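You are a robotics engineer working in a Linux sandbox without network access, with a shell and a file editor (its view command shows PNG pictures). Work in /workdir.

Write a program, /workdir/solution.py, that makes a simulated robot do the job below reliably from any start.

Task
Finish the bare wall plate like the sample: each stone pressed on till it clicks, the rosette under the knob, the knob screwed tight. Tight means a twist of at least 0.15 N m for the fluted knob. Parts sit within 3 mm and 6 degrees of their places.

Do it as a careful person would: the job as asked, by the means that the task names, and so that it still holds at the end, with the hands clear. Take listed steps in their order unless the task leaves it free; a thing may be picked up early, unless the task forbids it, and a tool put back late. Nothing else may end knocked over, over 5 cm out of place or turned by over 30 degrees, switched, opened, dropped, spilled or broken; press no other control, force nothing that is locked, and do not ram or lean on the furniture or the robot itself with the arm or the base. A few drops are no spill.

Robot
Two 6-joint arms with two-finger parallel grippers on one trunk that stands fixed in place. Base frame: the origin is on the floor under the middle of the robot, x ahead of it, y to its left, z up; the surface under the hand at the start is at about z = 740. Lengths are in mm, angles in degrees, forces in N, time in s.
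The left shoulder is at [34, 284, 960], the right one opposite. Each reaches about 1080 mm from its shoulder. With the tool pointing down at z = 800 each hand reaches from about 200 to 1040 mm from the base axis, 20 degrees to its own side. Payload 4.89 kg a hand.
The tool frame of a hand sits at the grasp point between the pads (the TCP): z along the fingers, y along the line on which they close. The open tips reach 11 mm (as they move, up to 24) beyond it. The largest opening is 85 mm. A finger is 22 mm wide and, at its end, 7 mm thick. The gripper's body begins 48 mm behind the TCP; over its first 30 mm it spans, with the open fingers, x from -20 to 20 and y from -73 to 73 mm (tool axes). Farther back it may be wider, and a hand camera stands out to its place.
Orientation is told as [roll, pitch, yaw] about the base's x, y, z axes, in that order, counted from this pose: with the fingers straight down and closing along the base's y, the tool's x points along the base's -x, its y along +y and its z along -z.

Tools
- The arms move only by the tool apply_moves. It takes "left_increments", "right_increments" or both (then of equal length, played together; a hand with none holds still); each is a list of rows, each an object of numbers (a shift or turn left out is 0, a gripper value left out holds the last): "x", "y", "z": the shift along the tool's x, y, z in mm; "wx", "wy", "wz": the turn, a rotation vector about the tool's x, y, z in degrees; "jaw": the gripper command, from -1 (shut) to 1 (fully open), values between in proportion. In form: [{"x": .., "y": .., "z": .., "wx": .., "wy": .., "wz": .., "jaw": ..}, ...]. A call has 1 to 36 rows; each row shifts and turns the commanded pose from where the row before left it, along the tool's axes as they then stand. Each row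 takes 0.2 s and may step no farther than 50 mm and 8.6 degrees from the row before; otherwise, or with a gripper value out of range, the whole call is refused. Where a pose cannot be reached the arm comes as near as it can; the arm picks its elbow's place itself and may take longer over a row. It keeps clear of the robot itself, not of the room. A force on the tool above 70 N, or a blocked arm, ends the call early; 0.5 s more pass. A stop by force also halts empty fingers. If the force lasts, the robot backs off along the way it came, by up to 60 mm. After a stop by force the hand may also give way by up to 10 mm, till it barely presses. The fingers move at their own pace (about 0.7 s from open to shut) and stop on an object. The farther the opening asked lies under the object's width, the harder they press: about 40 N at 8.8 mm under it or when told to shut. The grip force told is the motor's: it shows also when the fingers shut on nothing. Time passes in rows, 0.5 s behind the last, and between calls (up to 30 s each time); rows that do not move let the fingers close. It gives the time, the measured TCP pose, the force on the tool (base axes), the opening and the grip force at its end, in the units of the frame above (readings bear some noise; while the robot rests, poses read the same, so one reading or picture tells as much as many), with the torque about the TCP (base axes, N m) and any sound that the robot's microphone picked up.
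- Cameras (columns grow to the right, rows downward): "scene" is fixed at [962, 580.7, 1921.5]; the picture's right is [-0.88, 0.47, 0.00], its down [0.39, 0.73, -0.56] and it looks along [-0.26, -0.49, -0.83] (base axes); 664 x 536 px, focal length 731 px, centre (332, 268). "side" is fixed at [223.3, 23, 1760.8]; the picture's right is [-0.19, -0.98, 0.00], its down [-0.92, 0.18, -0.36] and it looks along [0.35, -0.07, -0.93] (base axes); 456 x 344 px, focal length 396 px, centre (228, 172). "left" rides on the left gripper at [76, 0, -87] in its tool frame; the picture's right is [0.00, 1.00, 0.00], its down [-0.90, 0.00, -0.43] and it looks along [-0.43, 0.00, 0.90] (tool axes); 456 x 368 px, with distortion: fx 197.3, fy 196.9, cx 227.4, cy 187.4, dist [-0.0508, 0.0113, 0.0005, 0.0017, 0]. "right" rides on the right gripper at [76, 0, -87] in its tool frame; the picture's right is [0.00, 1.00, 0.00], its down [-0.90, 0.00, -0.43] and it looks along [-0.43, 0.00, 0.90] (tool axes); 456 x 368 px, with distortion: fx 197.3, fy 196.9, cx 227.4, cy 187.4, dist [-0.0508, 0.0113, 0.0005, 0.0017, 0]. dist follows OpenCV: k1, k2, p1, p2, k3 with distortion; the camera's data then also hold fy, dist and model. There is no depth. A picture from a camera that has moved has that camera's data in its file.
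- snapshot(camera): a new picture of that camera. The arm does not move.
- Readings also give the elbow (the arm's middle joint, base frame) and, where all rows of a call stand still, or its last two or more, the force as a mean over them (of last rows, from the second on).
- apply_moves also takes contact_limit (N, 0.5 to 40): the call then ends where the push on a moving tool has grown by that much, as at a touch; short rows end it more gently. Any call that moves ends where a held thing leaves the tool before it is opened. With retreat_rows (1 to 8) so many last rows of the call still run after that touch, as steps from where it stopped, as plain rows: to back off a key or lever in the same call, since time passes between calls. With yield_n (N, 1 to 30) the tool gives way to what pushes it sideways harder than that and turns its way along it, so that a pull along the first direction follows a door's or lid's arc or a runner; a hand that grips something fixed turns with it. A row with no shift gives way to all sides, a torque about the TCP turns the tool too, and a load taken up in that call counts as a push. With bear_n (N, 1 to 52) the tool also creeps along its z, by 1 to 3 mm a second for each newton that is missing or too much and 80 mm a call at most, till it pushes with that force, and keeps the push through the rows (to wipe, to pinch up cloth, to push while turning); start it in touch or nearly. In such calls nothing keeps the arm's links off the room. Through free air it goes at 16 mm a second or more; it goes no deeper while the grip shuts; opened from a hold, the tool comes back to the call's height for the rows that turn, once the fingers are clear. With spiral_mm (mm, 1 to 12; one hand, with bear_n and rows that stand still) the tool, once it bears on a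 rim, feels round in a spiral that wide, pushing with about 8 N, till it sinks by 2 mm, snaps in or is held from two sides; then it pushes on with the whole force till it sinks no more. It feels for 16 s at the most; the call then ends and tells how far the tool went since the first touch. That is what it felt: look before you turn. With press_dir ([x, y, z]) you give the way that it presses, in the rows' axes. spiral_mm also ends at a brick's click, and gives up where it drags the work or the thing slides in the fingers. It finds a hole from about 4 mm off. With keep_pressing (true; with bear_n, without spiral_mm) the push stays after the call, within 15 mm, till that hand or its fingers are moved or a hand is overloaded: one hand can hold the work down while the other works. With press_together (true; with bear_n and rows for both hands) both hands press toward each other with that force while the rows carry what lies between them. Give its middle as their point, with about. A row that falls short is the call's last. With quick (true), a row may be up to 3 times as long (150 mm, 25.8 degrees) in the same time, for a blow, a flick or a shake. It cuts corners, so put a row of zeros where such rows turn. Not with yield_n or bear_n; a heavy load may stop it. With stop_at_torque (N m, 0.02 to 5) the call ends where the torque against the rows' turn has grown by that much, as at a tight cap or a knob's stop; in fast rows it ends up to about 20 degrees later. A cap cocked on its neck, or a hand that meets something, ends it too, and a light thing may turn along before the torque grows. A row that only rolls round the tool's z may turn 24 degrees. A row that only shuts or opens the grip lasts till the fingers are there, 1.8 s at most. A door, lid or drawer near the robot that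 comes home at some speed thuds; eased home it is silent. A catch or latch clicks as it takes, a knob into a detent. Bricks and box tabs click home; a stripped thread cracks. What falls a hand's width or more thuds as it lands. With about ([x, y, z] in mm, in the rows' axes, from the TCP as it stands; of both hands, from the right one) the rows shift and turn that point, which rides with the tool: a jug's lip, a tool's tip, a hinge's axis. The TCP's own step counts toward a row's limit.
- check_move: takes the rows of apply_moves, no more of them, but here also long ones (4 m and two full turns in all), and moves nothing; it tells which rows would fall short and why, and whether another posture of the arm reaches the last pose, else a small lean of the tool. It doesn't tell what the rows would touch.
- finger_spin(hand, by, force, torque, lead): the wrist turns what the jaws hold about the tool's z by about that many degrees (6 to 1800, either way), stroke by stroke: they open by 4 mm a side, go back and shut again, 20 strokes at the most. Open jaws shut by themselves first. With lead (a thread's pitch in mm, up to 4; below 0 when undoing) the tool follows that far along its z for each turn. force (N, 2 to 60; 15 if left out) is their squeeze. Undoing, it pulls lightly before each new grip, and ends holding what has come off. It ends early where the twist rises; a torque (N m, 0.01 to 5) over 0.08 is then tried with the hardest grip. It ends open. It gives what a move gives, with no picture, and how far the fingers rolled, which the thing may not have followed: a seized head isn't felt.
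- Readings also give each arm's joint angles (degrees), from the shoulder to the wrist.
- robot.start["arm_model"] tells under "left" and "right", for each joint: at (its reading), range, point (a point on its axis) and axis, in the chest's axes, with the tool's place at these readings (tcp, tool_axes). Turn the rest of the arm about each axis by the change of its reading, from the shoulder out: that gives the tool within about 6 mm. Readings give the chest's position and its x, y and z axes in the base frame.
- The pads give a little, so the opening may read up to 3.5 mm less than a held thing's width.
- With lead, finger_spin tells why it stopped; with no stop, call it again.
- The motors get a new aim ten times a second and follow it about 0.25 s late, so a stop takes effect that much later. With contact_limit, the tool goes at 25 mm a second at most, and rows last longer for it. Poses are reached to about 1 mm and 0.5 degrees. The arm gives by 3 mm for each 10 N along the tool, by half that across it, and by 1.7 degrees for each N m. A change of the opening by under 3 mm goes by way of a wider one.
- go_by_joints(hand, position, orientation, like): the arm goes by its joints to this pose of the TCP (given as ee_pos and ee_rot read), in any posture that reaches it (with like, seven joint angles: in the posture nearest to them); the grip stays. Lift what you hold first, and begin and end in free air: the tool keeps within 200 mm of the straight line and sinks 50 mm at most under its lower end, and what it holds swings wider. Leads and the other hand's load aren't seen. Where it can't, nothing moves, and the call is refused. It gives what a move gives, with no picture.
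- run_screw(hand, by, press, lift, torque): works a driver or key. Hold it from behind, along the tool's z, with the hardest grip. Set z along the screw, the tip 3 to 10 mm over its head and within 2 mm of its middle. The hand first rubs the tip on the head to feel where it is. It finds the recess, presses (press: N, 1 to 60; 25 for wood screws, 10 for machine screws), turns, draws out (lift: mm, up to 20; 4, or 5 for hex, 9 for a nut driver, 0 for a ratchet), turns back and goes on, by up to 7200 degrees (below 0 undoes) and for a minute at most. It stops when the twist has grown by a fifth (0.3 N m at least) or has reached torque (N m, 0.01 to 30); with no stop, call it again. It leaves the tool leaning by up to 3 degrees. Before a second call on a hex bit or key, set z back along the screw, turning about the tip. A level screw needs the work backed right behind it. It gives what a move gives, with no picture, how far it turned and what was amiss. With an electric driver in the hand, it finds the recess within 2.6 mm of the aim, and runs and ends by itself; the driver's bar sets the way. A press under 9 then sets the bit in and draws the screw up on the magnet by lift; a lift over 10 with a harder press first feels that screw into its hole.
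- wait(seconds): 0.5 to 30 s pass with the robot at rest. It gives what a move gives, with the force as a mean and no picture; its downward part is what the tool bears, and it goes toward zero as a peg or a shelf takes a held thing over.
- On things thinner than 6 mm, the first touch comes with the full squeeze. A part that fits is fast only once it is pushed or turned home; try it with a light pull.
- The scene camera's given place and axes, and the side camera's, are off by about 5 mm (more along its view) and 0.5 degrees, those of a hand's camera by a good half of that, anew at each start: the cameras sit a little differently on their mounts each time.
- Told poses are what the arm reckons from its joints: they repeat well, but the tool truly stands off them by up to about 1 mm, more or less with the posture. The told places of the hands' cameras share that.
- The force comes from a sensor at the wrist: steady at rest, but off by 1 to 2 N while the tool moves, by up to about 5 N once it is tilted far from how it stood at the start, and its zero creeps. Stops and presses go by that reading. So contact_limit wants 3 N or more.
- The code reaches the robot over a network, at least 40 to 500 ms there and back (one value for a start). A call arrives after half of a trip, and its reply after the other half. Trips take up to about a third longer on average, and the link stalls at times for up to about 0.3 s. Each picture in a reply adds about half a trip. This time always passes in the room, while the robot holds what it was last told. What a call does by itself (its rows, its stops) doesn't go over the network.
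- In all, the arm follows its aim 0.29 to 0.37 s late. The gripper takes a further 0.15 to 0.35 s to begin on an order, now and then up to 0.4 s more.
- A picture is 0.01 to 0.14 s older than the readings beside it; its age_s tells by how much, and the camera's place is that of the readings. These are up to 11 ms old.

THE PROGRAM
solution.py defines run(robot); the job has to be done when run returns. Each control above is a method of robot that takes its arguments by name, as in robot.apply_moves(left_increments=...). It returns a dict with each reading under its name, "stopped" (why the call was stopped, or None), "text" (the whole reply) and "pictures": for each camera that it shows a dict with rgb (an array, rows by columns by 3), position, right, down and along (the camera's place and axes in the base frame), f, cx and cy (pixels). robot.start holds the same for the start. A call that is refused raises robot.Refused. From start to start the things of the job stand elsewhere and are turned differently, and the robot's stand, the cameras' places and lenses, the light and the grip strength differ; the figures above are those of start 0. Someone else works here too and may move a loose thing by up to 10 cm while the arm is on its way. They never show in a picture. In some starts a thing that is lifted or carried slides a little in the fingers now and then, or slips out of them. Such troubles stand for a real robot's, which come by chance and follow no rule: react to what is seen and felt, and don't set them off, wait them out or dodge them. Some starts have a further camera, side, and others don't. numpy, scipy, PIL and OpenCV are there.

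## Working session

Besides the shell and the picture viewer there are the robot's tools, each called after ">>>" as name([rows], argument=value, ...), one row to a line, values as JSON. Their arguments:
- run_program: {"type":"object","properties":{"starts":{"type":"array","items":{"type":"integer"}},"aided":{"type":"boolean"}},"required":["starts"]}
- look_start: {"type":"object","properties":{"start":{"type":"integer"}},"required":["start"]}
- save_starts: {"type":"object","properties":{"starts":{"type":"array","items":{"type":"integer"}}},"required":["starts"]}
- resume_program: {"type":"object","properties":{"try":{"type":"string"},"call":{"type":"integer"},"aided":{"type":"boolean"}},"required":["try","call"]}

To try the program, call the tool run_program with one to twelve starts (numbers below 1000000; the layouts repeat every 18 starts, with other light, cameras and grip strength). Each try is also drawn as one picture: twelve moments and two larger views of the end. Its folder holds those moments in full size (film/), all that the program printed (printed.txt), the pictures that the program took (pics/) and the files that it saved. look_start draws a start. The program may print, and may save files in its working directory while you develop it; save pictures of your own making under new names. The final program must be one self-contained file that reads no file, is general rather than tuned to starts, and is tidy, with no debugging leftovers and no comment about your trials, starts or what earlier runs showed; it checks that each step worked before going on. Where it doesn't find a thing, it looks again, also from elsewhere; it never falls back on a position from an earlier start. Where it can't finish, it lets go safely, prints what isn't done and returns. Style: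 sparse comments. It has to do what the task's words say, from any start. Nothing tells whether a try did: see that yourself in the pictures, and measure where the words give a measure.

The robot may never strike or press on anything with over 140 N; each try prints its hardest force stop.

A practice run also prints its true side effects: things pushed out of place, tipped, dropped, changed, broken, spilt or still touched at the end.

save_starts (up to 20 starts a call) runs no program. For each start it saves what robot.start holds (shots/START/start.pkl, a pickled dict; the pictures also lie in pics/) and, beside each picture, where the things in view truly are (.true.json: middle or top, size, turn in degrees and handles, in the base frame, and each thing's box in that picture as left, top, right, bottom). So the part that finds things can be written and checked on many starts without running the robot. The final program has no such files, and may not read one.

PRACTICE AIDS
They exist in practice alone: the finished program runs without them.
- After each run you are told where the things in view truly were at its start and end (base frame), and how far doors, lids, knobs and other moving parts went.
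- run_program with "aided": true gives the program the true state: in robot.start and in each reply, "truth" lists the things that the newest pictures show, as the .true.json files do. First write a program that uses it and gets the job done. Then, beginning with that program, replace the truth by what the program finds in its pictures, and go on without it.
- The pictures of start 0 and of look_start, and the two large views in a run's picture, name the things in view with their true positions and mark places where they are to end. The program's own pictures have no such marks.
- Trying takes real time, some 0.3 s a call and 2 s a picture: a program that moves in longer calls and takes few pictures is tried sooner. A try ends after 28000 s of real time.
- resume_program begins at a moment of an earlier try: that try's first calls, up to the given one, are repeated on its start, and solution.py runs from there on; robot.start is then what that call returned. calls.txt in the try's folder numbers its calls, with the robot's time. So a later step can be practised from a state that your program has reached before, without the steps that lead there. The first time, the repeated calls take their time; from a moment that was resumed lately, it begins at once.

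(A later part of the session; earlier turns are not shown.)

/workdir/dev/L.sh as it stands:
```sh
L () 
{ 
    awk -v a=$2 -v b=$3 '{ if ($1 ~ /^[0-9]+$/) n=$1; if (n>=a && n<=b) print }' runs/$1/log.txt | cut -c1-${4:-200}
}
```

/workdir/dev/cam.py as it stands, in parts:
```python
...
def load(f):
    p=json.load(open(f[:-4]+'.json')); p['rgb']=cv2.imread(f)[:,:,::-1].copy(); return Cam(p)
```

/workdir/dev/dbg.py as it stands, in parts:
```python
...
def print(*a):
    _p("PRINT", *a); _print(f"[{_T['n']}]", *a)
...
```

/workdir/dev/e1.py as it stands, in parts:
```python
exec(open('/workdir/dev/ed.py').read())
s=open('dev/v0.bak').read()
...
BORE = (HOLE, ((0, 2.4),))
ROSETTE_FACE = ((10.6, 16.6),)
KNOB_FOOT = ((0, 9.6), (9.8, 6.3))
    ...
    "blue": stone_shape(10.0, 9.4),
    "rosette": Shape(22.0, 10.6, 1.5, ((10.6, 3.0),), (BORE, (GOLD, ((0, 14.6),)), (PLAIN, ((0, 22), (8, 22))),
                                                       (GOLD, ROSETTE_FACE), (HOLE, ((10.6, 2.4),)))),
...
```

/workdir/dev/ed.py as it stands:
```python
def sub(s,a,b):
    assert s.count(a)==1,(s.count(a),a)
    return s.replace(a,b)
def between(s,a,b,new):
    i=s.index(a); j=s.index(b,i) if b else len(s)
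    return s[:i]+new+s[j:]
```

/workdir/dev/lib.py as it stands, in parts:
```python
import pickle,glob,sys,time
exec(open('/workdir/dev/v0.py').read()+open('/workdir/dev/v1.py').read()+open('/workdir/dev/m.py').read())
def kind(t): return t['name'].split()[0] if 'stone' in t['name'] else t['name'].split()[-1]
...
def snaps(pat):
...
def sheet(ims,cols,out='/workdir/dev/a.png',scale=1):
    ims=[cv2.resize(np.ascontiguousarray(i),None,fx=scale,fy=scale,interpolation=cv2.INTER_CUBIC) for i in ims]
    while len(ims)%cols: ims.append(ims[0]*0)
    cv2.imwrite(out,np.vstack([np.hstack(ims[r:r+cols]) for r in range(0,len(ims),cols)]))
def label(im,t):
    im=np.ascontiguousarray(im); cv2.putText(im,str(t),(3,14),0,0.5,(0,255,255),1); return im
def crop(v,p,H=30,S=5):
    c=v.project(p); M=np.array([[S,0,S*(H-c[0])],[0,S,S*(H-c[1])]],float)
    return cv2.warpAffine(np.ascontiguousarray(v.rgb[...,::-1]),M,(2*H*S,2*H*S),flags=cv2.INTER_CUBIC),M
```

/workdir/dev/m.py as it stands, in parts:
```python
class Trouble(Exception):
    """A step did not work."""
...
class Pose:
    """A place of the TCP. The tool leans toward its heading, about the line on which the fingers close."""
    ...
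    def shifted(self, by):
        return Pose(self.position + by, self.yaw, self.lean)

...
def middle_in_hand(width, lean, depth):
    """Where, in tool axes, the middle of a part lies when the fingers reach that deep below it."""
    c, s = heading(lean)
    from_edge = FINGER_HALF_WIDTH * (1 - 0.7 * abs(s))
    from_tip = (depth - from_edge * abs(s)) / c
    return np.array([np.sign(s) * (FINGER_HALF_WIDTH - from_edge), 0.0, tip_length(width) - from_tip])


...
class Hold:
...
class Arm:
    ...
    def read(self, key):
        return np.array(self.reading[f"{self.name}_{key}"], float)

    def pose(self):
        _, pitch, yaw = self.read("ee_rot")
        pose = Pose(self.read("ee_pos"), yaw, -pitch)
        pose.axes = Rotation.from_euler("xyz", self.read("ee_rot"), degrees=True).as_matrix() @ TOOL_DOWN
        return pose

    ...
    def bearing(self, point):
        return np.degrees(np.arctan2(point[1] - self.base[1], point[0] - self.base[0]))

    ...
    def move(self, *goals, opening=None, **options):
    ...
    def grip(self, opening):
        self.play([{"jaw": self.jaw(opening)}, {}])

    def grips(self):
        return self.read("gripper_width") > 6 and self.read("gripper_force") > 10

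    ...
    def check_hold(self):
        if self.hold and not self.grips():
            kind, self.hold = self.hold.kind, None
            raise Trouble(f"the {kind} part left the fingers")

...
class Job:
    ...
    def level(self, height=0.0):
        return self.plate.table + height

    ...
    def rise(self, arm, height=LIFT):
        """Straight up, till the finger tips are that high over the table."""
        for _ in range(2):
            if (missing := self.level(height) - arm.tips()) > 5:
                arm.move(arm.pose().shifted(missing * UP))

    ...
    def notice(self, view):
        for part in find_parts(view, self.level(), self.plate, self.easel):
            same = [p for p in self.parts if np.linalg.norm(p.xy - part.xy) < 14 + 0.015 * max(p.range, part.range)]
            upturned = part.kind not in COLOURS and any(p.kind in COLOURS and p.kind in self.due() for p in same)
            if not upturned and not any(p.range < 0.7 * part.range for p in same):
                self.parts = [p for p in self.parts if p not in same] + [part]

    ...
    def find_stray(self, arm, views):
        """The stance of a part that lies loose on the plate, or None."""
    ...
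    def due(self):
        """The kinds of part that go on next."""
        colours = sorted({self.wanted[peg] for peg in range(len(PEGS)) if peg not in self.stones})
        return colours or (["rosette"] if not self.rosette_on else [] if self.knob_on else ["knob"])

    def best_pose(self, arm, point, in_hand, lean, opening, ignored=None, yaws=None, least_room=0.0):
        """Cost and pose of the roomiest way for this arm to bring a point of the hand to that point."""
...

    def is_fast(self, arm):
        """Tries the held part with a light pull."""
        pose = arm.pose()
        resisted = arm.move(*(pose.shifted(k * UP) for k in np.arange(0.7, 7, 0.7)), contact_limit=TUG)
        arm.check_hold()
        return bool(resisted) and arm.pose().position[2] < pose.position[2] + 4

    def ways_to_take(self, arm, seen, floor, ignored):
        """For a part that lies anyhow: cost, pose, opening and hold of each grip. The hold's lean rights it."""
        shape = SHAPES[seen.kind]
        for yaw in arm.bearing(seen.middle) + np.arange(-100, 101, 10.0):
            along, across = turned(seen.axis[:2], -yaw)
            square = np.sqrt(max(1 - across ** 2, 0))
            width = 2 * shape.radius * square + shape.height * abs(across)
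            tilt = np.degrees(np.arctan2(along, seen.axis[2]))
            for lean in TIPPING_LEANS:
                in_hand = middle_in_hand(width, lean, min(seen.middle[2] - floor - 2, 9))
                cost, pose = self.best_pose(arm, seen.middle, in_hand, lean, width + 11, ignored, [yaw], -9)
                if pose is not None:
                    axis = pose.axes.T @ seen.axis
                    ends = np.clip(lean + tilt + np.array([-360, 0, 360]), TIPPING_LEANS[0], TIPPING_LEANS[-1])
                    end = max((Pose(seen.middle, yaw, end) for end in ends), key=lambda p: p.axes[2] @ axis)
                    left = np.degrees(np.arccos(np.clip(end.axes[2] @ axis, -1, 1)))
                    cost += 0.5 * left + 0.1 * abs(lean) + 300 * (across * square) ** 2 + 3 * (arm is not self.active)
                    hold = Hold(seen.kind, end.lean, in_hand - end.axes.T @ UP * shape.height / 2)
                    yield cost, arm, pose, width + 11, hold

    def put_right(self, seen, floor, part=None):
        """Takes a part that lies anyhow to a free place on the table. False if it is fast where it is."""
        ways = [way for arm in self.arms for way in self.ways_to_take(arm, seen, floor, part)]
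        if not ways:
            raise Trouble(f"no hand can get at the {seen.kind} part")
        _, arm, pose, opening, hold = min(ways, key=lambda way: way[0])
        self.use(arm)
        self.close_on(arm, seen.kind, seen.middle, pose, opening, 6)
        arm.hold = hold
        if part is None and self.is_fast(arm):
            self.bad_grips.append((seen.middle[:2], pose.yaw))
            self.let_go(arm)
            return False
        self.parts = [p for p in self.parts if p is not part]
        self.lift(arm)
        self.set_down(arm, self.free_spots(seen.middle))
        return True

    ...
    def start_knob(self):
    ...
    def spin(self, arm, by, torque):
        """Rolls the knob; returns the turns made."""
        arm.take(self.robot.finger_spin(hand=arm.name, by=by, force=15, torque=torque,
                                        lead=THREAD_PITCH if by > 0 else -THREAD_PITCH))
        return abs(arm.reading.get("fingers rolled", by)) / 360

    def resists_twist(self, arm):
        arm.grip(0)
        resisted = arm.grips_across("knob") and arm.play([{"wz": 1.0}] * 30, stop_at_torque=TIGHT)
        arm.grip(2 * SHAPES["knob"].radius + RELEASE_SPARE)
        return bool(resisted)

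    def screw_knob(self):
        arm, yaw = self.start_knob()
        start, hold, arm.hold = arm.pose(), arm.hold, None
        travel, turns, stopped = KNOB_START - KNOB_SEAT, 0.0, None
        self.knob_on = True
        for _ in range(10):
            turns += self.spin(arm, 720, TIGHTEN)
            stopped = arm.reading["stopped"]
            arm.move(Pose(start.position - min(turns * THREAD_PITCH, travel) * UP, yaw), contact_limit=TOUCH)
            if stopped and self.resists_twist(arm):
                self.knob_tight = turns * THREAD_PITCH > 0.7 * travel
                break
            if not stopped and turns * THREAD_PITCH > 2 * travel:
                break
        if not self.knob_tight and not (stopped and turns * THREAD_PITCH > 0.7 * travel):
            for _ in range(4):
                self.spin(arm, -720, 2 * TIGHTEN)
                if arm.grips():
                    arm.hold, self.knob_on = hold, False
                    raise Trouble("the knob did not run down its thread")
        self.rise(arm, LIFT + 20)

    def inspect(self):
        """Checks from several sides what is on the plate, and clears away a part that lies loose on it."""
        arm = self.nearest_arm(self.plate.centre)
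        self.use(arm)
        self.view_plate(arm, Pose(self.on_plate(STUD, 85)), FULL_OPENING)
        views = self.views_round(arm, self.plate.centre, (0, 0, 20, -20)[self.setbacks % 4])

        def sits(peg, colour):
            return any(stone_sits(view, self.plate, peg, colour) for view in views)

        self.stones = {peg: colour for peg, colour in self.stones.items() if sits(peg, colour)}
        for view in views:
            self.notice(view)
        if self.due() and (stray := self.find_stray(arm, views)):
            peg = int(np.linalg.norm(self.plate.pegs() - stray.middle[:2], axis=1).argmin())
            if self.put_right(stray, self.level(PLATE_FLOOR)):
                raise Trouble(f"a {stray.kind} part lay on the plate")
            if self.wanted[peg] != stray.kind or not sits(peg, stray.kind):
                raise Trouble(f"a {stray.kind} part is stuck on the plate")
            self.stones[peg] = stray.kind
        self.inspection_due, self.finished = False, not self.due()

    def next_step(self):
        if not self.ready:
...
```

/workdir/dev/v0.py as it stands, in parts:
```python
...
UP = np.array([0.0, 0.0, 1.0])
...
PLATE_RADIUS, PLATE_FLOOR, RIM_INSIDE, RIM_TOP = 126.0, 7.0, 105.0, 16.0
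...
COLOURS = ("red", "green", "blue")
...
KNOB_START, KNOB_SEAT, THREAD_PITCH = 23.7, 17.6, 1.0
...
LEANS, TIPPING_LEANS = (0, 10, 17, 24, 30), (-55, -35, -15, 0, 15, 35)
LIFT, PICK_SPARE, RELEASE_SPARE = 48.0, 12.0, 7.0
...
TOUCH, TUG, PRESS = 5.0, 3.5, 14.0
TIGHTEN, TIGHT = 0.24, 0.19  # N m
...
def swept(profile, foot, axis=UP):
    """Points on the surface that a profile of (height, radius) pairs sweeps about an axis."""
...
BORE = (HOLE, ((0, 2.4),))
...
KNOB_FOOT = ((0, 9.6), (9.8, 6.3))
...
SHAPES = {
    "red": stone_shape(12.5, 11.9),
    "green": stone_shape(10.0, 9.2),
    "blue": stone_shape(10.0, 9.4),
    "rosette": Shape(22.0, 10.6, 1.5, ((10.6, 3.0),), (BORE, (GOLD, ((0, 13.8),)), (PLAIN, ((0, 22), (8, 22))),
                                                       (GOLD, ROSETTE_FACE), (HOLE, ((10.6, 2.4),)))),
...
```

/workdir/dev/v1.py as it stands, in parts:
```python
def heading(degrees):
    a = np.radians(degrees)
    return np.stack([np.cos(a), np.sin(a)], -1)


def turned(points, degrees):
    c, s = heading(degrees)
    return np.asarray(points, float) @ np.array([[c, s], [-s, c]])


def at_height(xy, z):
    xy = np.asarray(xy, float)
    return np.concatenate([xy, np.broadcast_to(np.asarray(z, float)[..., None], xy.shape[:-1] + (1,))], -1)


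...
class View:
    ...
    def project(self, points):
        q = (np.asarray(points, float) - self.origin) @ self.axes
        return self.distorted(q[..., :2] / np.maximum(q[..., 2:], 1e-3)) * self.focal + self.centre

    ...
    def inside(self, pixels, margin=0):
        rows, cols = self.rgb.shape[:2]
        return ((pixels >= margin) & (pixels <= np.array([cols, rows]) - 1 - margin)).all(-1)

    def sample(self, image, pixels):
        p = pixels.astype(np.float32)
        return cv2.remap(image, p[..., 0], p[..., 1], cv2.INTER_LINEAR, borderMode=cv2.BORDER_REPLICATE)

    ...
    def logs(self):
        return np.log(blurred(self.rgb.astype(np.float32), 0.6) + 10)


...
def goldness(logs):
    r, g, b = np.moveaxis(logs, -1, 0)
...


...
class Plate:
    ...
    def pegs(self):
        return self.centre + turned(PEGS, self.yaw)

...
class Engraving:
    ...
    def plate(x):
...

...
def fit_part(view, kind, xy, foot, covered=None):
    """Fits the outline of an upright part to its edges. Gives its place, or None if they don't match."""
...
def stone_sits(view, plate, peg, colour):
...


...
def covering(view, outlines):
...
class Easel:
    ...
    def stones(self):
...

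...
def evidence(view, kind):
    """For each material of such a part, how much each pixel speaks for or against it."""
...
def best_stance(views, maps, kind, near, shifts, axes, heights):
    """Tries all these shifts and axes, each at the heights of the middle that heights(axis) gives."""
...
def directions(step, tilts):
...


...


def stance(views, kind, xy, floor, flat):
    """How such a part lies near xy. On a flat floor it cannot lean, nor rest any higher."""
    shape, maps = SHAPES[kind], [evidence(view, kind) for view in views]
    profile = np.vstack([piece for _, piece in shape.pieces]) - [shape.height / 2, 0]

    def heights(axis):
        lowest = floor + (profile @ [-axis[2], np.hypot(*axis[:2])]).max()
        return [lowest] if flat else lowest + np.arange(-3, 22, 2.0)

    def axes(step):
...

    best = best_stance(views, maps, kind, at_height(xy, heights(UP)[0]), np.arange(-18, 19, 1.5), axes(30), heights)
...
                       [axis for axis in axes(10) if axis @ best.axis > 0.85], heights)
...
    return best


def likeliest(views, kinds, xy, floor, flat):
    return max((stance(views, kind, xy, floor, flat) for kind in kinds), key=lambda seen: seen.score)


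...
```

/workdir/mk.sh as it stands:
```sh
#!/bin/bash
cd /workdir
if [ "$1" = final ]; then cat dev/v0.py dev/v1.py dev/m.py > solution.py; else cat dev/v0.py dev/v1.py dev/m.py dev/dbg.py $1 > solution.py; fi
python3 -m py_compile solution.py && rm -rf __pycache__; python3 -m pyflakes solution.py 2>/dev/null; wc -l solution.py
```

```bash
cd /workdir && cat > dev/e2.py <<'E'
exec(open('/workdir/dev/ed.py').read())
s=open('dev/v0.py').read()
s=sub(s,"ROSETTE_FACE = ((10.6, 16.6),)","ROSETTE_FACE = ((10.6, 16.2),)")
s=sub(s,"((0, 14.6),)","((0, 13.8),)")
open('dev/v0.py','w').write(s)
s=open('dev/v1.py').read()
s=between(s,"def stance(","def likeliest",'''def underside_share(view, middle):
    """How much enamel shows where only the larger, upper face of a level rosette has brass."""
    rings = np.array([10.0, 15.6, 18.5])[:, None, None] * heading(np.arange(0, 360, 5.0))
    pixels = view.project(middle + at_height(rings, SHAPES["rosette"].height / 2))
    brass, edge, enamel = np.median(view.sample(goldness(view.logs()), pixels), 1)
    return (brass - edge) / max(brass - enamel, 0.2)


def stance(views, kind, xy, floor, flat):
    """How such a part lies near xy. On a flat floor it cannot lean, nor rest any higher."""
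    shape, maps = SHAPES[kind], [evidence(view, kind) for view in views]
    profile = np.vstack([piece for _, piece in shape.pieces]) - [shape.height / 2, 0]

    def heights(axis):
        lowest = floor + (profile @ [-axis[2], np.hypot(*axis[:2])]).max()
        return [lowest] if flat else lowest + np.arange(-3, 22, 2.0)

    def axes(step):
        tilts = range(0, 91 if kind == "rosette" else 181, step)
        return directions(step, [tilt for tilt in tilts if not (flat and 0 < tilt < 80)])

    best = best_stance(views, maps, kind, at_height(xy, heights(UP)[0]), np.arange(-18, 19, 1.5), axes(30), heights)
    best = best_stance(views, maps, kind, best.middle, np.arange(-4, 4.1, 0.5),
                       [axis for axis in axes(10) if axis @ best.axis > 0.85], heights)
    if kind == "rosette" and flat and best.axis[2] == 1:
        best.axis = UP if np.median([underside_share(view, best.middle) for view in views]) < 0.5 else -UP
    return best


''')
open('dev/v1.py','w').write(s)
E
grep -c underside_share dev/v1.py; python3 dev/e2.py; cat > dev/t35.py <<'E'
exec(open('/workdir/dev/lib.py').read())
R={}
for d in snaps('01[0-5]*'):
    T=[t for t in d['truth'] if kind(t)=='rosette' and 'sample' not in t['name']]
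    if not T or 'arm' not in d or d['arm'].hold: continue
    t=T[0]; c=np.array(t['centre'],float)
    if d['who'][-1]=='sight' and c[2]<748 and np.linalg.norm(d['arm'].pose().position[:2]-c[:2])<20: floor=d['plate']['table']; w='sight'
    elif d['who'][-1]=='views_round' and c[2]<748 and np.linalg.norm(d['arm'].pose().position[:2]-c[:2])<25: floor=d['plate']['table']; w='round'
    elif d['who'][-2:]==['fit_rosette','view_plate']: floor=d['plate']['table']+7; w='sits'
    else: continue
    s=stance([d['view']],'rosette',c[:2],floor,True)
    R.setdefault((w,t['tilt']>90),[]).append((round(float(underside_share(d['view'],s.middle)),2),round(float(s.match),2)))
for k,v in R.items(): print(k,sorted(a for a,b in v),'match',min(b for a,b in v))
E
python3 dev/t35.py
```

```text
0
('sight', False) [0.07, 0.08, 0.09, 0.1, 0.11, 0.11, 0.12, 0.12, 0.15, 0.15, 0.16, 0.16, 0.17, 0.19, 0.19, 0.19, 0.2, 0.2, 0.2, 0.21, 0.22, 0.24, 0.24, 0.24, 0.25, 0.29, 0.3, 0.31] match 0.81
('sits', False) [0.0, 0.02, 0.03, 0.04, 0.05, 0.06, 0.06, 0.07, 0.08, 0.08, 0.08, 0.1, 0.14, 0.16, 0.17] match 0.7
('sight', True) [0.63, 0.63, 0.64, 0.65, 0.65, 0.67, 0.67] match 0.69
('round', False) [0.11, 0.11, 0.12, 0.12, 0.12, 0.12, 0.12, 0.12, 0.12, 0.13, 0.13, 0.13, 0.13, 0.13, 0.13, 0.13, 0.13, 0.13, 0.13, 0.13, 0.13, 0.13, 0.13, 0.13, 0.13, 0.13, 0.13, 0.14, 0.14, 0.14, 0.14, 0.14, 0.14, 0.14, 0.14, 0.14, 0.14, 0.14, 0.14, 0.15, 0.15, 0.15, 0.15, 0.15, 0.15, 0.16, 0.17, 0.17, 0.17, 0.18, 0.18, 0.18, 0.18, 0.19, 0.19, 0.2] match 0.87
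```

```bash
cd /workdir && . dev/L.sh; L 015_start15 570 710 190 | grep -E "put_right|STANCE|PRINT|recover pic" | cut -c1-175; cat > dev/t30.py <<'E'
exec(open('/workdir/dev/lib.py').read())
S=list(snaps('015_start15'))
ims=[]
for i in (181,182,183,184):
    d=S[i]; t=[t for t in d['truth'] if kind(t)=='knob' and 'sample' not in t['name']]
    im,M=crop(d['view'],np.array(t[0]['centre'],float),H=50,S=3); ims.append(label(im,f"{i} tilt {t[0]['tilt']}"))
sheet(ims,4)
E
python3 dev/t30.py
```

```text
PRINT Setback: TEST drop of knob v=3.
572 snap left recover pic 175 [('knob', [586.0, 69.0, 759.0], 90)]
   STANCE <genexpr> 4 knob [587.94, 68.49, 758.77] tilt 90 match 0.93 ([586.0, 69.0, 759.0], 90)
   STANCE <genexpr> 4 knob [587.44, 67.99, 758.77] tilt 90 match 0.92 ([586.0, 69.0, 759.0], 90)
591 1031.9 l put_right/close_on/travel [588.2, 74.5, 811.4] [0.0, -35.3, -104.0] F [-1.0, -0.1, -0.3] Tz 0.07 w 46.5 0.0  
592 1034.1 l inspect/put_right/close_on [588.8, 73.4, 774.9] [0.3, -34.9, -104.1] F [-1.2, -0.1, 0.0] Tz 0.1 w 46.5 0.0  
593 1035.8 l put_right/close_on/grip [590.0, 76.1, 779.2] [0.2, -34.6, -103.8] F [-3.0, 6.1, 9.6] Tz 0.11 w 25.2 31.9  
594 1037.8 l inspect/put_right/is_fast [589.8, 75.6, 779.7] [0.0, -34.5, -103.8] F [-2.0, 3.1, 1.0] Tz 0.07 w 25.2 31.3 STOP 7 (left hand): the force on the tool changed by as
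595 1039.6 l put_right/let_go/grip [589.1, 73.4, 779.9] [0.0, -34.5, -103.8] F [-1.2, 0.2, -0.5] Tz 0.1 w 32.4 0.1  
596 1040.5 l put_right/let_go/rise [588.8, 73.6, 812.0] [0.1, -34.5, -103.8] F [-1.1, -0.4, -0.8] Tz 0.06 w 32.4 0.0  
PRINT Setback: a knob part is stuck on the plate.
598 snap left recover pic 185 [('knob', [588.0, 69.0, 759.0], 90)]
   STANCE <genexpr> 4 knob [589.2, 67.64, 758.77] tilt 90 match 0.92 ([588.0, 69.0, 759.0], 90)
   STANCE <genexpr> 4 knob [588.2, 67.14, 759.26] tilt 80 match 0.89 ([588.0, 69.0, 759.0], 90)
617 1077.8 l put_right/close_on/travel [594.2, 64.7, 810.7] [0.0, 45.3, -24.0] F [1.0, -0.7, -3.3] Tz -0.01 w 46.5 0.1  
618 1080.0 l inspect/put_right/close_on [595.4, 64.3, 774.7] [-0.4, 45.0, -23.7] F [2.6, -0.3, 0.0] Tz 0.1 w 46.5 0.0  
619 1081.7 l put_right/close_on/grip [594.4, 63.4, 776.1] [0.0, 45.2, -23.8] F [-1.7, -2.5, 5.6] Tz 0.05 w 30.0 31.4  
620 1083.7 l inspect/put_right/is_fast [594.7, 63.9, 776.7] [0.4, 45.1, -23.5] F [0.6, -0.4, -3.0] Tz -0.01 w 30.0 31.7 STOP 7 (left hand): the force on the tool changed by as
621 1085.2 l put_right/let_go/grip [595.3, 64.4, 776.7] [0.4, 45.1, -23.5] F [1.4, -0.7, -3.2] Tz 0.02 w 36.9 0.0  
622 1086.1 l put_right/let_go/rise [594.7, 64.8, 810.8] [-0.5, 44.8, -23.7] F [1.1, -0.2, -3.1] Tz 0.04 w 37.2 0.0  
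PRINT Setback: a knob part is stuck on the plate.
624 snap left recover pic 195 [('knob', [587.0, 69.0, 759.0], 90)]
   STANCE <genexpr> 4 knob [588.39, 68.2, 758.77] tilt 90 match 0.95 ([587.0, 69.0, 759.0], 90)
   STANCE <genexpr> 4 knob [587.89, 67.2, 759.26] tilt 80 match 0.91 ([587.0, 69.0, 759.0], 90)
644 1126.7 r put_right/close_on/travel [589.8, 72.7, 808.1] [-0.1, 45.3, 72.4] F [-3.2, -0.9, -0.1] Tz 0.28 w 40.5 0.0  
645 1128.6 r put_right/close_on/settle [589.5, 74.7, 811.4] [0.5, 45.0, 73.3] F [-2.4, -0.8, -0.4] Tz 0.21 w 40.5 0.1  
646 1130.8 r inspect/put_right/close_on [590.2, 74.3, 774.2] [-0.2, 45.0, 72.7] F [-2.3, -0.3, 0.8] Tz 0.3 w 40.5 0.8  
647 1132.5 r put_right/close_on/grip [590.8, 76.4, 777.2] [-0.5, 44.9, 72.7] F [-1.1, 3.2, 5.1] Tz 0.35 w 25.2 31.7  
648 1134.2 r inspect/put_right/is_fast [590.6, 76.2, 777.7] [-0.4, 44.8, 72.4] F [-1.1, 1.0, -0.1] Tz 0.29 w 25.2 31.6 STOP 5 (right hand): the force on the tool changed by as
649 1135.7 r put_right/let_go/grip [590.9, 74.7, 777.4] [0.2, 44.9, 72.5] F [-2.4, -0.3, -0.1] Tz 0.33 w 32.1 1.0  
650 1136.7 r put_right/let_go/rise [590.4, 74.6, 811.3] [0.3, 44.8, 72.5] F [-3.1, -1.3, -0.9] Tz 0.26 w 32.1 0.0  
PRINT Setback: a knob part is stuck on the plate.
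652 snap right recover pic 205 [('knob', [587.0, 69.0, 759.0], 90)]
   STANCE <genexpr> 4 knob [588.39, 67.66, 756.77] tilt 90 match 0.9 ([587.0, 69.0, 759.0], 90)
   STANCE <genexpr> 4 knob [588.39, 67.16, 757.26] tilt 80 match 0.86 ([587.0, 69.0, 759.0], 90)
672 1178.6 l put_right/close_on/travel [587.9, 67.7, 806.8] [-0.1, 0.4, -103.7] F [0.4, -0.1, -1.1] Tz 0.01 w 45.3 0.1  
673 1179.6 l put_right/close_on/settle [588.4, 66.9, 809.9] [-0.3, -0.1, -103.6] F [0.4, -0.4, -1.7] Tz 0.0 w 45.3 0.0  
674 1181.8 l inspect/put_right/close_on [588.1, 67.7, 770.5] [0.1, -0.3, -103.6] F [0.2, -0.2, -0.7] Tz 0.01 w 45.3 0.1  
675 1183.6 l put_right/close_on/grip [589.8, 68.9, 771.6] [0.5, -0.1, -103.4] F [3.9, 3.2, 0.3] Tz 0.06 w 29.7 31.8  
676 1185.1 l inspect/put_right/is_fast [589.7, 68.7, 771.8] [0.1, 0.0, -103.6] F [2.5, 1.5, -1.7] Tz 0.04 w 29.7 31.5 STOP 5 (left hand): the force on the tool changed by as m
677 1186.6 l put_right/let_go/grip [588.2, 67.1, 771.8] [-0.2, -0.4, -103.6] F [0.4, 0.1, -1.6] Tz 0.01 w 36.3 0.3  
678 1187.5 l put_right/let_go/rise [588.3, 67.4, 810.5] [-0.1, -0.4, -103.6] F [0.1, 0.1, -1.5] Tz 0.0 w 36.3 0.0  
PRINT Setback: a knob part is stuck on the plate.
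680 snap left recover pic 215 [('knob', [591.0, 68.0, 759.0], 90)]
   STANCE <genexpr> 4 knob [591.78, 67.53, 758.77] tilt 90 match 0.92 ([591.0, 68.0, 759.0], 90)
   STANCE <genexpr> 4 knob [589.28, 63.53, 759.18] tilt 70 match 0.88 ([591.0, 68.0, 759.0], 90)
699 1222.9 l put_right/close_on/travel [584.0, 66.0, 810.8] [0.3, -34.9, -23.9] F [-1.0, 0.3, 0.8] Tz 0.0 w 48.3 0.0  
700 1225.0 l inspect/put_right/close_on [584.6, 65.8, 774.4] [0.2, -34.9, -23.8] F [-0.9, 0.3, 0.6] Tz 0.01 w 48.3 0.0  
701 1227.0 l put_right/close_on/grip [583.4, 65.3, 777.6] [-0.2, -35.1, -24.1] F [-4.3, -0.5, 7.2] Tz -0.04 w 30.9 31.9  
702 1229.5 l inspect/put_right/is_fast [583.7, 65.8, 780.7] [0.0, -34.9, -24.0] F [-1.1, 0.3, -0.9] Tz 0.0 w 30.9 31.7  
703 1230.4 l put_right/lift/rise [584.0, 65.8, 819.5] [0.0, -34.8, -24.0] F [-1.0, 0.4, -1.1] Tz -0.01 w 30.9 31.7  
PRINT Setback: a knob part lay on the plate.
709 snap left recover pic 225 [('knob', [451.0, 100.0, 752.0], 90)]
```

View /workdir/dev/a.png

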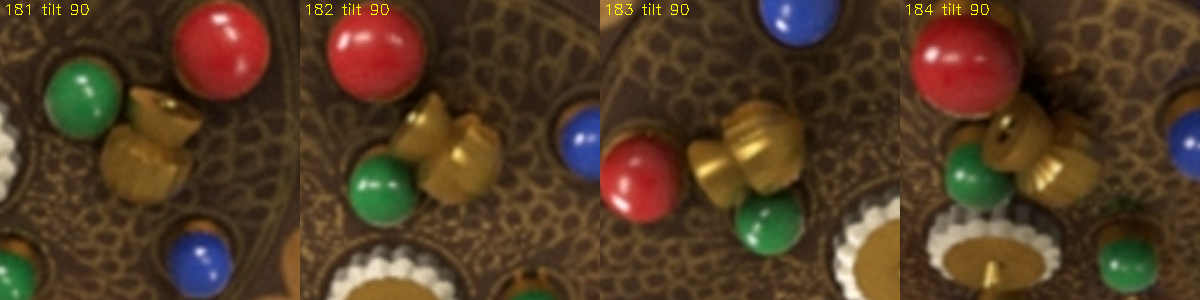

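```bash
cd /workdir && cat > dev/e3.py <<'E'
exec(open('/workdir/dev/ed.py').read())
s=open('dev/m.py').read()
s=between(s,"    def is_fast(","    def put_right(",'''    def is_fast(self, arm):
        """Tries the held part with light pulls; the first may only ease a strain that the grip has left."""
        start = arm.pose().position[2]
        for _ in range(3):
            pose = arm.pose()
            resisted = arm.move(*(pose.shifted(k * UP) for k in np.arange(0.7, 7, 0.7)), contact_limit=TUG)
            arm.check_hold()
            if not resisted or arm.pose().position[2] > start + 4:
                return False
        return True

    def ways_to_take(self, arm, seen, floor, ignored):
        """For a part that lies anyhow: cost, pose, opening and hold of each grip.

        The hold's lean stands the part up or else lays it on its side; in between it would roll onto its head.
        """
        shape, ends = SHAPES[seen.kind], np.arange(TIPPING_LEANS[0], TIPPING_LEANS[-1] + 1, 5.0)
        ups = np.array([Pose(seen.middle, 0, end).axes.T @ UP for end in ends])
        for yaw in arm.bearing(seen.middle) + np.arange(-100, 101, 10.0):
            across = turned(seen.axis[:2], -yaw)[1]
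            square = np.sqrt(max(1 - across ** 2, 0))
            width = 2 * shape.radius * square + shape.height * abs(across)
            for lean in TIPPING_LEANS:
                in_hand = middle_in_hand(width, lean, min(seen.middle[2] - floor - 2, 9))
                cost, pose = self.best_pose(arm, seen.middle, in_hand, lean, width + 11, ignored, [yaw], -9)
                if pose is not None:
                    tilts = np.degrees(np.arccos(np.clip(ups @ pose.axes.T @ seen.axis, -1, 1)))
                    unrest = np.minimum(np.maximum(tilts, 4 * tilts - 60), 45 + np.abs(tilts - 90)) + 0.1 * np.abs(ends)
                    k = unrest.argmin()
                    cost += 0.5 * unrest[k] + 0.1 * abs(lean) + 300 * (across * square) ** 2
                    hold = Hold(seen.kind, ends[k], in_hand - ups[k] * shape.height / 2)
                    yield cost + 3 * (arm is not self.active), arm, pose, width + 11, hold

''')
s=between(s,"    def screw_knob(","    def inspect(",'''    def screw_knob(self):
        arm, yaw = self.start_knob()
        start, hold, arm.hold = arm.pose(), arm.hold, None
        travel, turns, home = KNOB_START - KNOB_SEAT, 0.0, False
        for _ in range(10):
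            turns += self.spin(arm, 720, TIGHTEN)
            if arm.read("gripper_width") < SHAPES["knob"].radius:
                raise Trouble("the knob fell off the stud")
            stopped = bool(arm.reading["stopped"])
            home = stopped and turns * THREAD_PITCH > 0.7 * travel
            arm.move(Pose(start.position - min(turns * THREAD_PITCH, travel) * UP, yaw), contact_limit=TOUCH)
            if stopped and self.resists_twist(arm):
                self.knob_tight = home
                break
            if not stopped and turns * THREAD_PITCH > 2 * travel:
                break
        for _ in range(0 if home else 4):
            self.spin(arm, -720, 2 * TIGHTEN)
            if arm.grips():
                arm.hold = hold
                raise Trouble("the knob did not run down its thread")
        self.knob_on = True
        self.rise(arm, LIFT + 20)

''')
s=between(s,"\n        def sits(peg, colour):","        self.inspection_due, self.finished",'''        self.stones = {peg: colour for peg, colour in self.stones.items()
                       if any(stone_sits(view, self.plate, peg, colour) for view in views)}
        for view in views:
            self.notice(view)
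        if self.due() and (stray := self.find_stray(arm, views)):
            if self.put_right(stray, self.level(PLATE_FLOOR)):
                raise Trouble(f"a {stray.kind} part lay on the plate")
            offsets = np.linalg.norm(self.plate.pegs() - stray.middle[:2], axis=1)
            peg = int(offsets.argmin())
            if self.wanted[peg] != stray.kind or offsets[peg] > 3 or stray.axis[2] < 0.95:
                raise Trouble(f"a {stray.kind} part is stuck on the plate")
            self.stones[peg] = stray.kind
''')
open('dev/m.py','w').write(s)
E
python3 dev/e3.py && ./mk.sh && sed -n '/def inspect/,/def next_step/p' dev/m.py; cat > dev/t36.py <<'E'
exec(open('/workdir/dev/lib.py').read())
import collections
R=collections.Counter(); bad=[]
for d in snaps('015*'):
    if d['who'][-2:]==['inspect','views_round'] or d['who'][-2:]==['set_stone','view_plate']:
        pl=Plate(**d['plate'])
        for peg,c in d['stones'].items():
            if d['who'][-1]=='view_plate' and peg!=list(d['stones'])[-1]: continue
            p=at_height(pl.pegs()[peg],pl.table+16); v=d['view']
            if not v.inside(v.project(p),22) or v.sample(covering(v,v.hiding).astype(np.uint8),v.project(swept(((0,13),),p))[None]).any(): continue
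            ok=stone_sits(v,pl,peg,c); R[d['run'],c,bool(ok)]+=1
            if not ok: bad.append((d['run'],d['i'],c,label(crop(v,p,H=22,S=4)[0],f"{d['run'][9:]}:{d['i']} {c}"),fit_part(v,c,p[:2],pl.table+7),p))
for run in sorted({k[0] for k in R}): print(run,{c:(R[run,c,False],R[run,c,True]) for c in COLOURS})
print(sum(b[4] is None for b in bad),len(bad))
sheet([b[3] for b in bad[::max(len(bad)//28,1)][:28]],7)
E
python3 dev/t36.py
```

```text
1614 solution.py
    def inspect(self):
        """Checks from several sides what is on the plate, and clears away a part that lies loose on it."""
        arm = self.nearest_arm(self.plate.centre)
        self.use(arm)
        self.view_plate(arm, Pose(self.on_plate(STUD, 85)), FULL_OPENING)
        views = self.views_round(arm, self.plate.centre, (0, 0, 20, -20)[self.setbacks % 4])
        self.stones = {peg: colour for peg, colour in self.stones.items()
                       if any(stone_sits(view, self.plate, peg, colour) for view in views)}
        for view in views:
            self.notice(view)
        if self.due() and (stray := self.find_stray(arm, views)):
            if self.put_right(stray, self.level(PLATE_FLOOR)):
                raise Trouble(f"a {stray.kind} part lay on the plate")
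            offsets = np.linalg.norm(self.plate.pegs() - stray.middle[:2], axis=1)
            peg = int(offsets.argmin())
            if self.wanted[peg] != stray.kind or offsets[peg] > 3 or stray.axis[2] < 0.95:
                raise Trouble(f"a {stray.kind} part is stuck on the plate")
            self.stones[peg] = stray.kind
        self.inspection_due, self.finished = False, not self.due()

    def next_step(self):
015_start15 {'red': (14, 242), 'green': (44, 224), 'blue': (35, 97)}
015_start16 {'red': (72, 180), 'green': (111, 181), 'blue': (102, 101)}
015_start21 {'red': (3, 185), 'green': (48, 228), 'blue': (46, 152)}
015_start23 {'red': (0, 186), 'green': (14, 190), 'blue': (7, 87)}
015_start25 {'red': (8, 127), 'green': (15, 137), 'blue': (10, 96)}
015_start26 {'red': (4, 156), 'green': (13, 219), 'blue': (24, 88)}
015_start29 {'red': (0, 202), 'green': (19, 289), 'blue': (24, 195)}
015_start31 {'red': (47, 125), 'green': (48, 116), 'blue': (56, 49)}
2 764
```

View /workdir/dev/a.png

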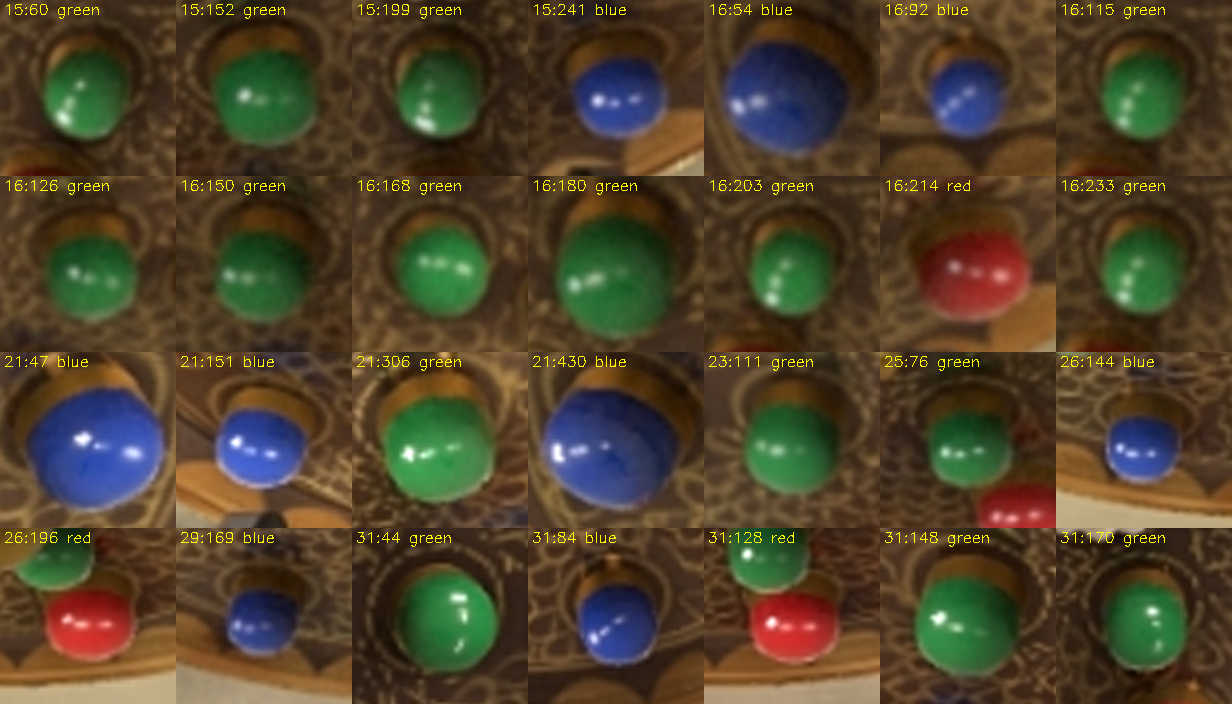

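```bash
cd /workdir && for s in 16 31 23 21; do echo start $s; grep "PLATE 5 moved" runs/015_start$s/log.txt | awk '{gsub(/\]/,"",$7); printf "%s ", $7}' | cut -c1-260; echo; done; cat > dev/t37.py <<'E'
exec(open('/workdir/dev/lib.py').read())
for run in ('015_start16','015_start31','015_start23','015_start21','015_start15','015_start29'):
  S=list(snaps(run)); done=0
  for i,d in enumerate(S):
    if d['who'][-2:]==['inspect','view_plate'] and len(d['stones'])>=10 and done<1:
        done+=1; G=S[i+1:i+5]; pl=Plate(**G[0]['plate']); out=[]
        for peg,c in G[0]['stones'].items():
            A=np.zeros((3,3)); b=np.zeros(3)
            for g in G:
                v=g['view']; xy=fit_part(v,c,pl.pegs()[peg],pl.table+7,covering(v,v.hiding))
                if xy is None: continue
                p=at_height(xy,pl.table+7+11); r=p-v.origin; r/=np.linalg.norm(r); M=np.eye(3)-np.outer(r,r); A+=M; b+=M@p
            out.append(np.linalg.lstsq(A,b,rcond=None)[0]-at_height(pl.pegs()[peg],pl.table+18))
        out=np.array(out); print(run,G[0]['cam'],'table',round(pl.table,2),'mount',G[0]['arm'].mount.round(2),'stone offs',np.median(out,0).round(2),out.std(0).round(2))
E
python3 dev/t37.py
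```

```text
start 16
0.22 0.12 0.23 0.1 0.11 0.33 0.22 0.6 0.45 0.11 2.97 2.81 2.86 2.71 3.24 3.24 3.04 2.78 3.24 2.79 2.79 2.38 3.33 3.33 3.39 2.76 3.17 3.5 3.12 3.52 3.87 3.9 4.34 3.84 4.26 4.4 4.17 4.52 4.2 4.07 4.24 4.01 4.23 4.16 4.23 4.21 3.87 4.34 4.12 4.04 3.66 4.26 4.22 4

start 31
-0.13 0.12 0.49 -0.04 0.17 -0.17 0.15 0.35 0.13 0.35 2.98 3.05 3.0 3.12 3.37 3.74 3.18 3.3 2.93 2.9 3.1 3.13 2.7 2.93 3.04 3.26 3.16 3.41 3.61 3.89 3.77 3.41 4.26 4.19 3.93 4.03 4.04 4.0 3.77 3.69 3.92 3.82 

start 23
0.56 0.29 0.13 -0.04 -0.02 0.14 0.32 0.63 0.1 0.11 0.19 0.51 1.44 1.58 1.21 1.64 1.42 1.55 1.46 1.32 1.31 1.25 1.69 2.11 1.71 1.8 1.51 1.8 1.77 1.12 1.83 2.11 2.53 2.67 2.17 2.61 1.68 1.16 1.23 1.12 1.48 1.14 1.02 

start 21
0.32 0.02 0.31 0.24 0.07 0.01 0.25 0.43 1.23 1.5 1.1 2.03 1.87 1.48 1.32 1.24 1.73 0.83 1.36 1.65 1.34 1.65 1.7 1.64 0.86 1.71 2.22 1.59 2.32 1.8 2.82 2.3 1.13 1.54 1.27 1.7 1.85 1.27 1.57 1.65 

015_start16 left table 738.46 mount [ 1.08  0.09 -4.98 -0.13  0.08  0.31] stone offs [0.11 0.12 3.63] [0.26 0.24 0.79]
015_start31 left table 739.06 mount [1.25 0.59 0.86 0.19 0.39 0.16] stone offs [-0.3   0.01  3.71] [0.28 0.2  0.77]
015_start23 right table 739.19 mount [-0.3  -1.36  2.52 -0.04  0.39  0.29] stone offs [ 0.17 -0.35  0.69] [0.19 0.32 0.73]
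015_start21 left table 739.35 mount [ 4.6  -0.44  2.26 -0.17  0.04  0.19] stone offs [ 0.11 -0.29  2.5 ] [0.16 0.2  0.74]
015_start15 left table 739.37 mount [ 2.44  0.46  1.78 -0.13  0.22  0.04] stone offs [-0.13 -0.23  2.87] [0.24 0.14 0.89]
015_start29 left table 739.1 mount [ 1.36 -0.82 -3.86 -0.28 -0.02  0.04] stone offs [-0.07  0.12  2.04] [0.22 0.14 0.85]
```

```bash
cd /workdir && python3 - <<'E'
import glob,json
zs=set()
for f in glob.glob('/workdir/shots/*/pics/*scene*.true.json'):
    j=json.load(open(f)); j=j if isinstance(j,list) else j.get('things',j)
    for t in j:
        if t['name']=='bare wall plate': zs.add(t['centre'][2])
print(zs)
E
grep -n "table\b" dev/v1.py dev/m.py | grep -v '"""' ; grep -c "self.level(" dev/m.py
```

```text
{753.0}
dev/v1.py:105:    table: float
dev/v1.py:114:def plate_roughly(views, table):
dev/v1.py:122:        pixels = view.level_grid(middle, table + 10, half, step)
dev/v1.py:146:    def __init__(self, view, centre, table, reach, stones, covered=()):
dev/v1.py:147:        self.view, self.table, self.level, self.stones = view, table, table + PLATE_FLOOR, stones
dev/v1.py:188:                best = (score, Plate(centre + (np.array(where) - n) * self.STEP, float(yaw), self.table))
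dev/v1.py:213:    errors = view.on_level(pixels, plate.table + PLATE_FLOOR) - plate.ring_centres()[numbers]
dev/v1.py:219:    engraving = Engraving(view, guess.centre, guess.table, reach + 8, stones, covered)
dev/v1.py:226:        return Plate(start.centre + x[:2], start.yaw + x[2], start.table + x[3])
dev/v1.py:240:        return Plate(plate.centre + x[6:8], plate.yaw + x[8], plate.table + x[9])
dev/v1.py:246:            engraving = Engraving(View(picture, x[:6]), now.centre, now.table, reach + 8, {})
dev/v1.py:308:    xy = fit_part(view, colour, place, plate.table + PLATE_FLOOR)
dev/v1.py:381:def find_sample(view, table):
dev/v1.py:391:    grid = at_height(grid, table + SAMPLE_HEIGHT)
dev/v1.py:434:def find_parts(view, table, plate, easel):
dev/v1.py:438:    taken = covering(view, [PLATE_SHAPE.hull(at_height(plate.centre, table), slack), easel.corners(slack + 3)])
dev/v1.py:439:    probes = view.level_grid(plate.centre, table, 400, 20).reshape(-1, 1, 2)
dev/v1.py:450:        pixels = view.project(at_height(xy + radius * heading(np.arange(0, 360, 15.0)), table + z))
dev/v1.py:453:    def on_bare_table(xy, radius):
dev/v1.py:466:            xy = view.on_level(pixel, table + top)
dev/v1.py:469:            large = area > 0.55 * pixel_area(view, swept(ROSETTE_FACE, at_height(xy, table)))
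dev/v1.py:473:        xy = view.on_level(pixel, table + 0.58 * profile[0][0] + 0.42 * shape.height)
dev/v1.py:474:        share = area / max(pixel_area(view, swept(profile, at_height(xy, table))), 1)
dev/v1.py:475:        whole = view.inside(view.project(swept(profile, at_height(xy, table)))).all()
dev/v1.py:478:        middle = at_height(xy, table + 10)
dev/v1.py:480:        free = free and not taken[tuple(pixel[::-1].astype(int))] and on_bare_table(xy, shape.radius)
dev/v1.py:590:    floor = plate.table + PLATE_FLOOR
dev/v1.py:601:    for z in plate.table + PLATE_FLOOR + np.arange(7, 40, 3.0):
dev/m.py:187:        self.parts = []  # loose on the table, as last seen
dev/m.py:195:        return self.plate.table + height
dev/m.py:370:        raise Trouble(f"no loose {' or '.join(self.due())} part was seen on the table")
28
```

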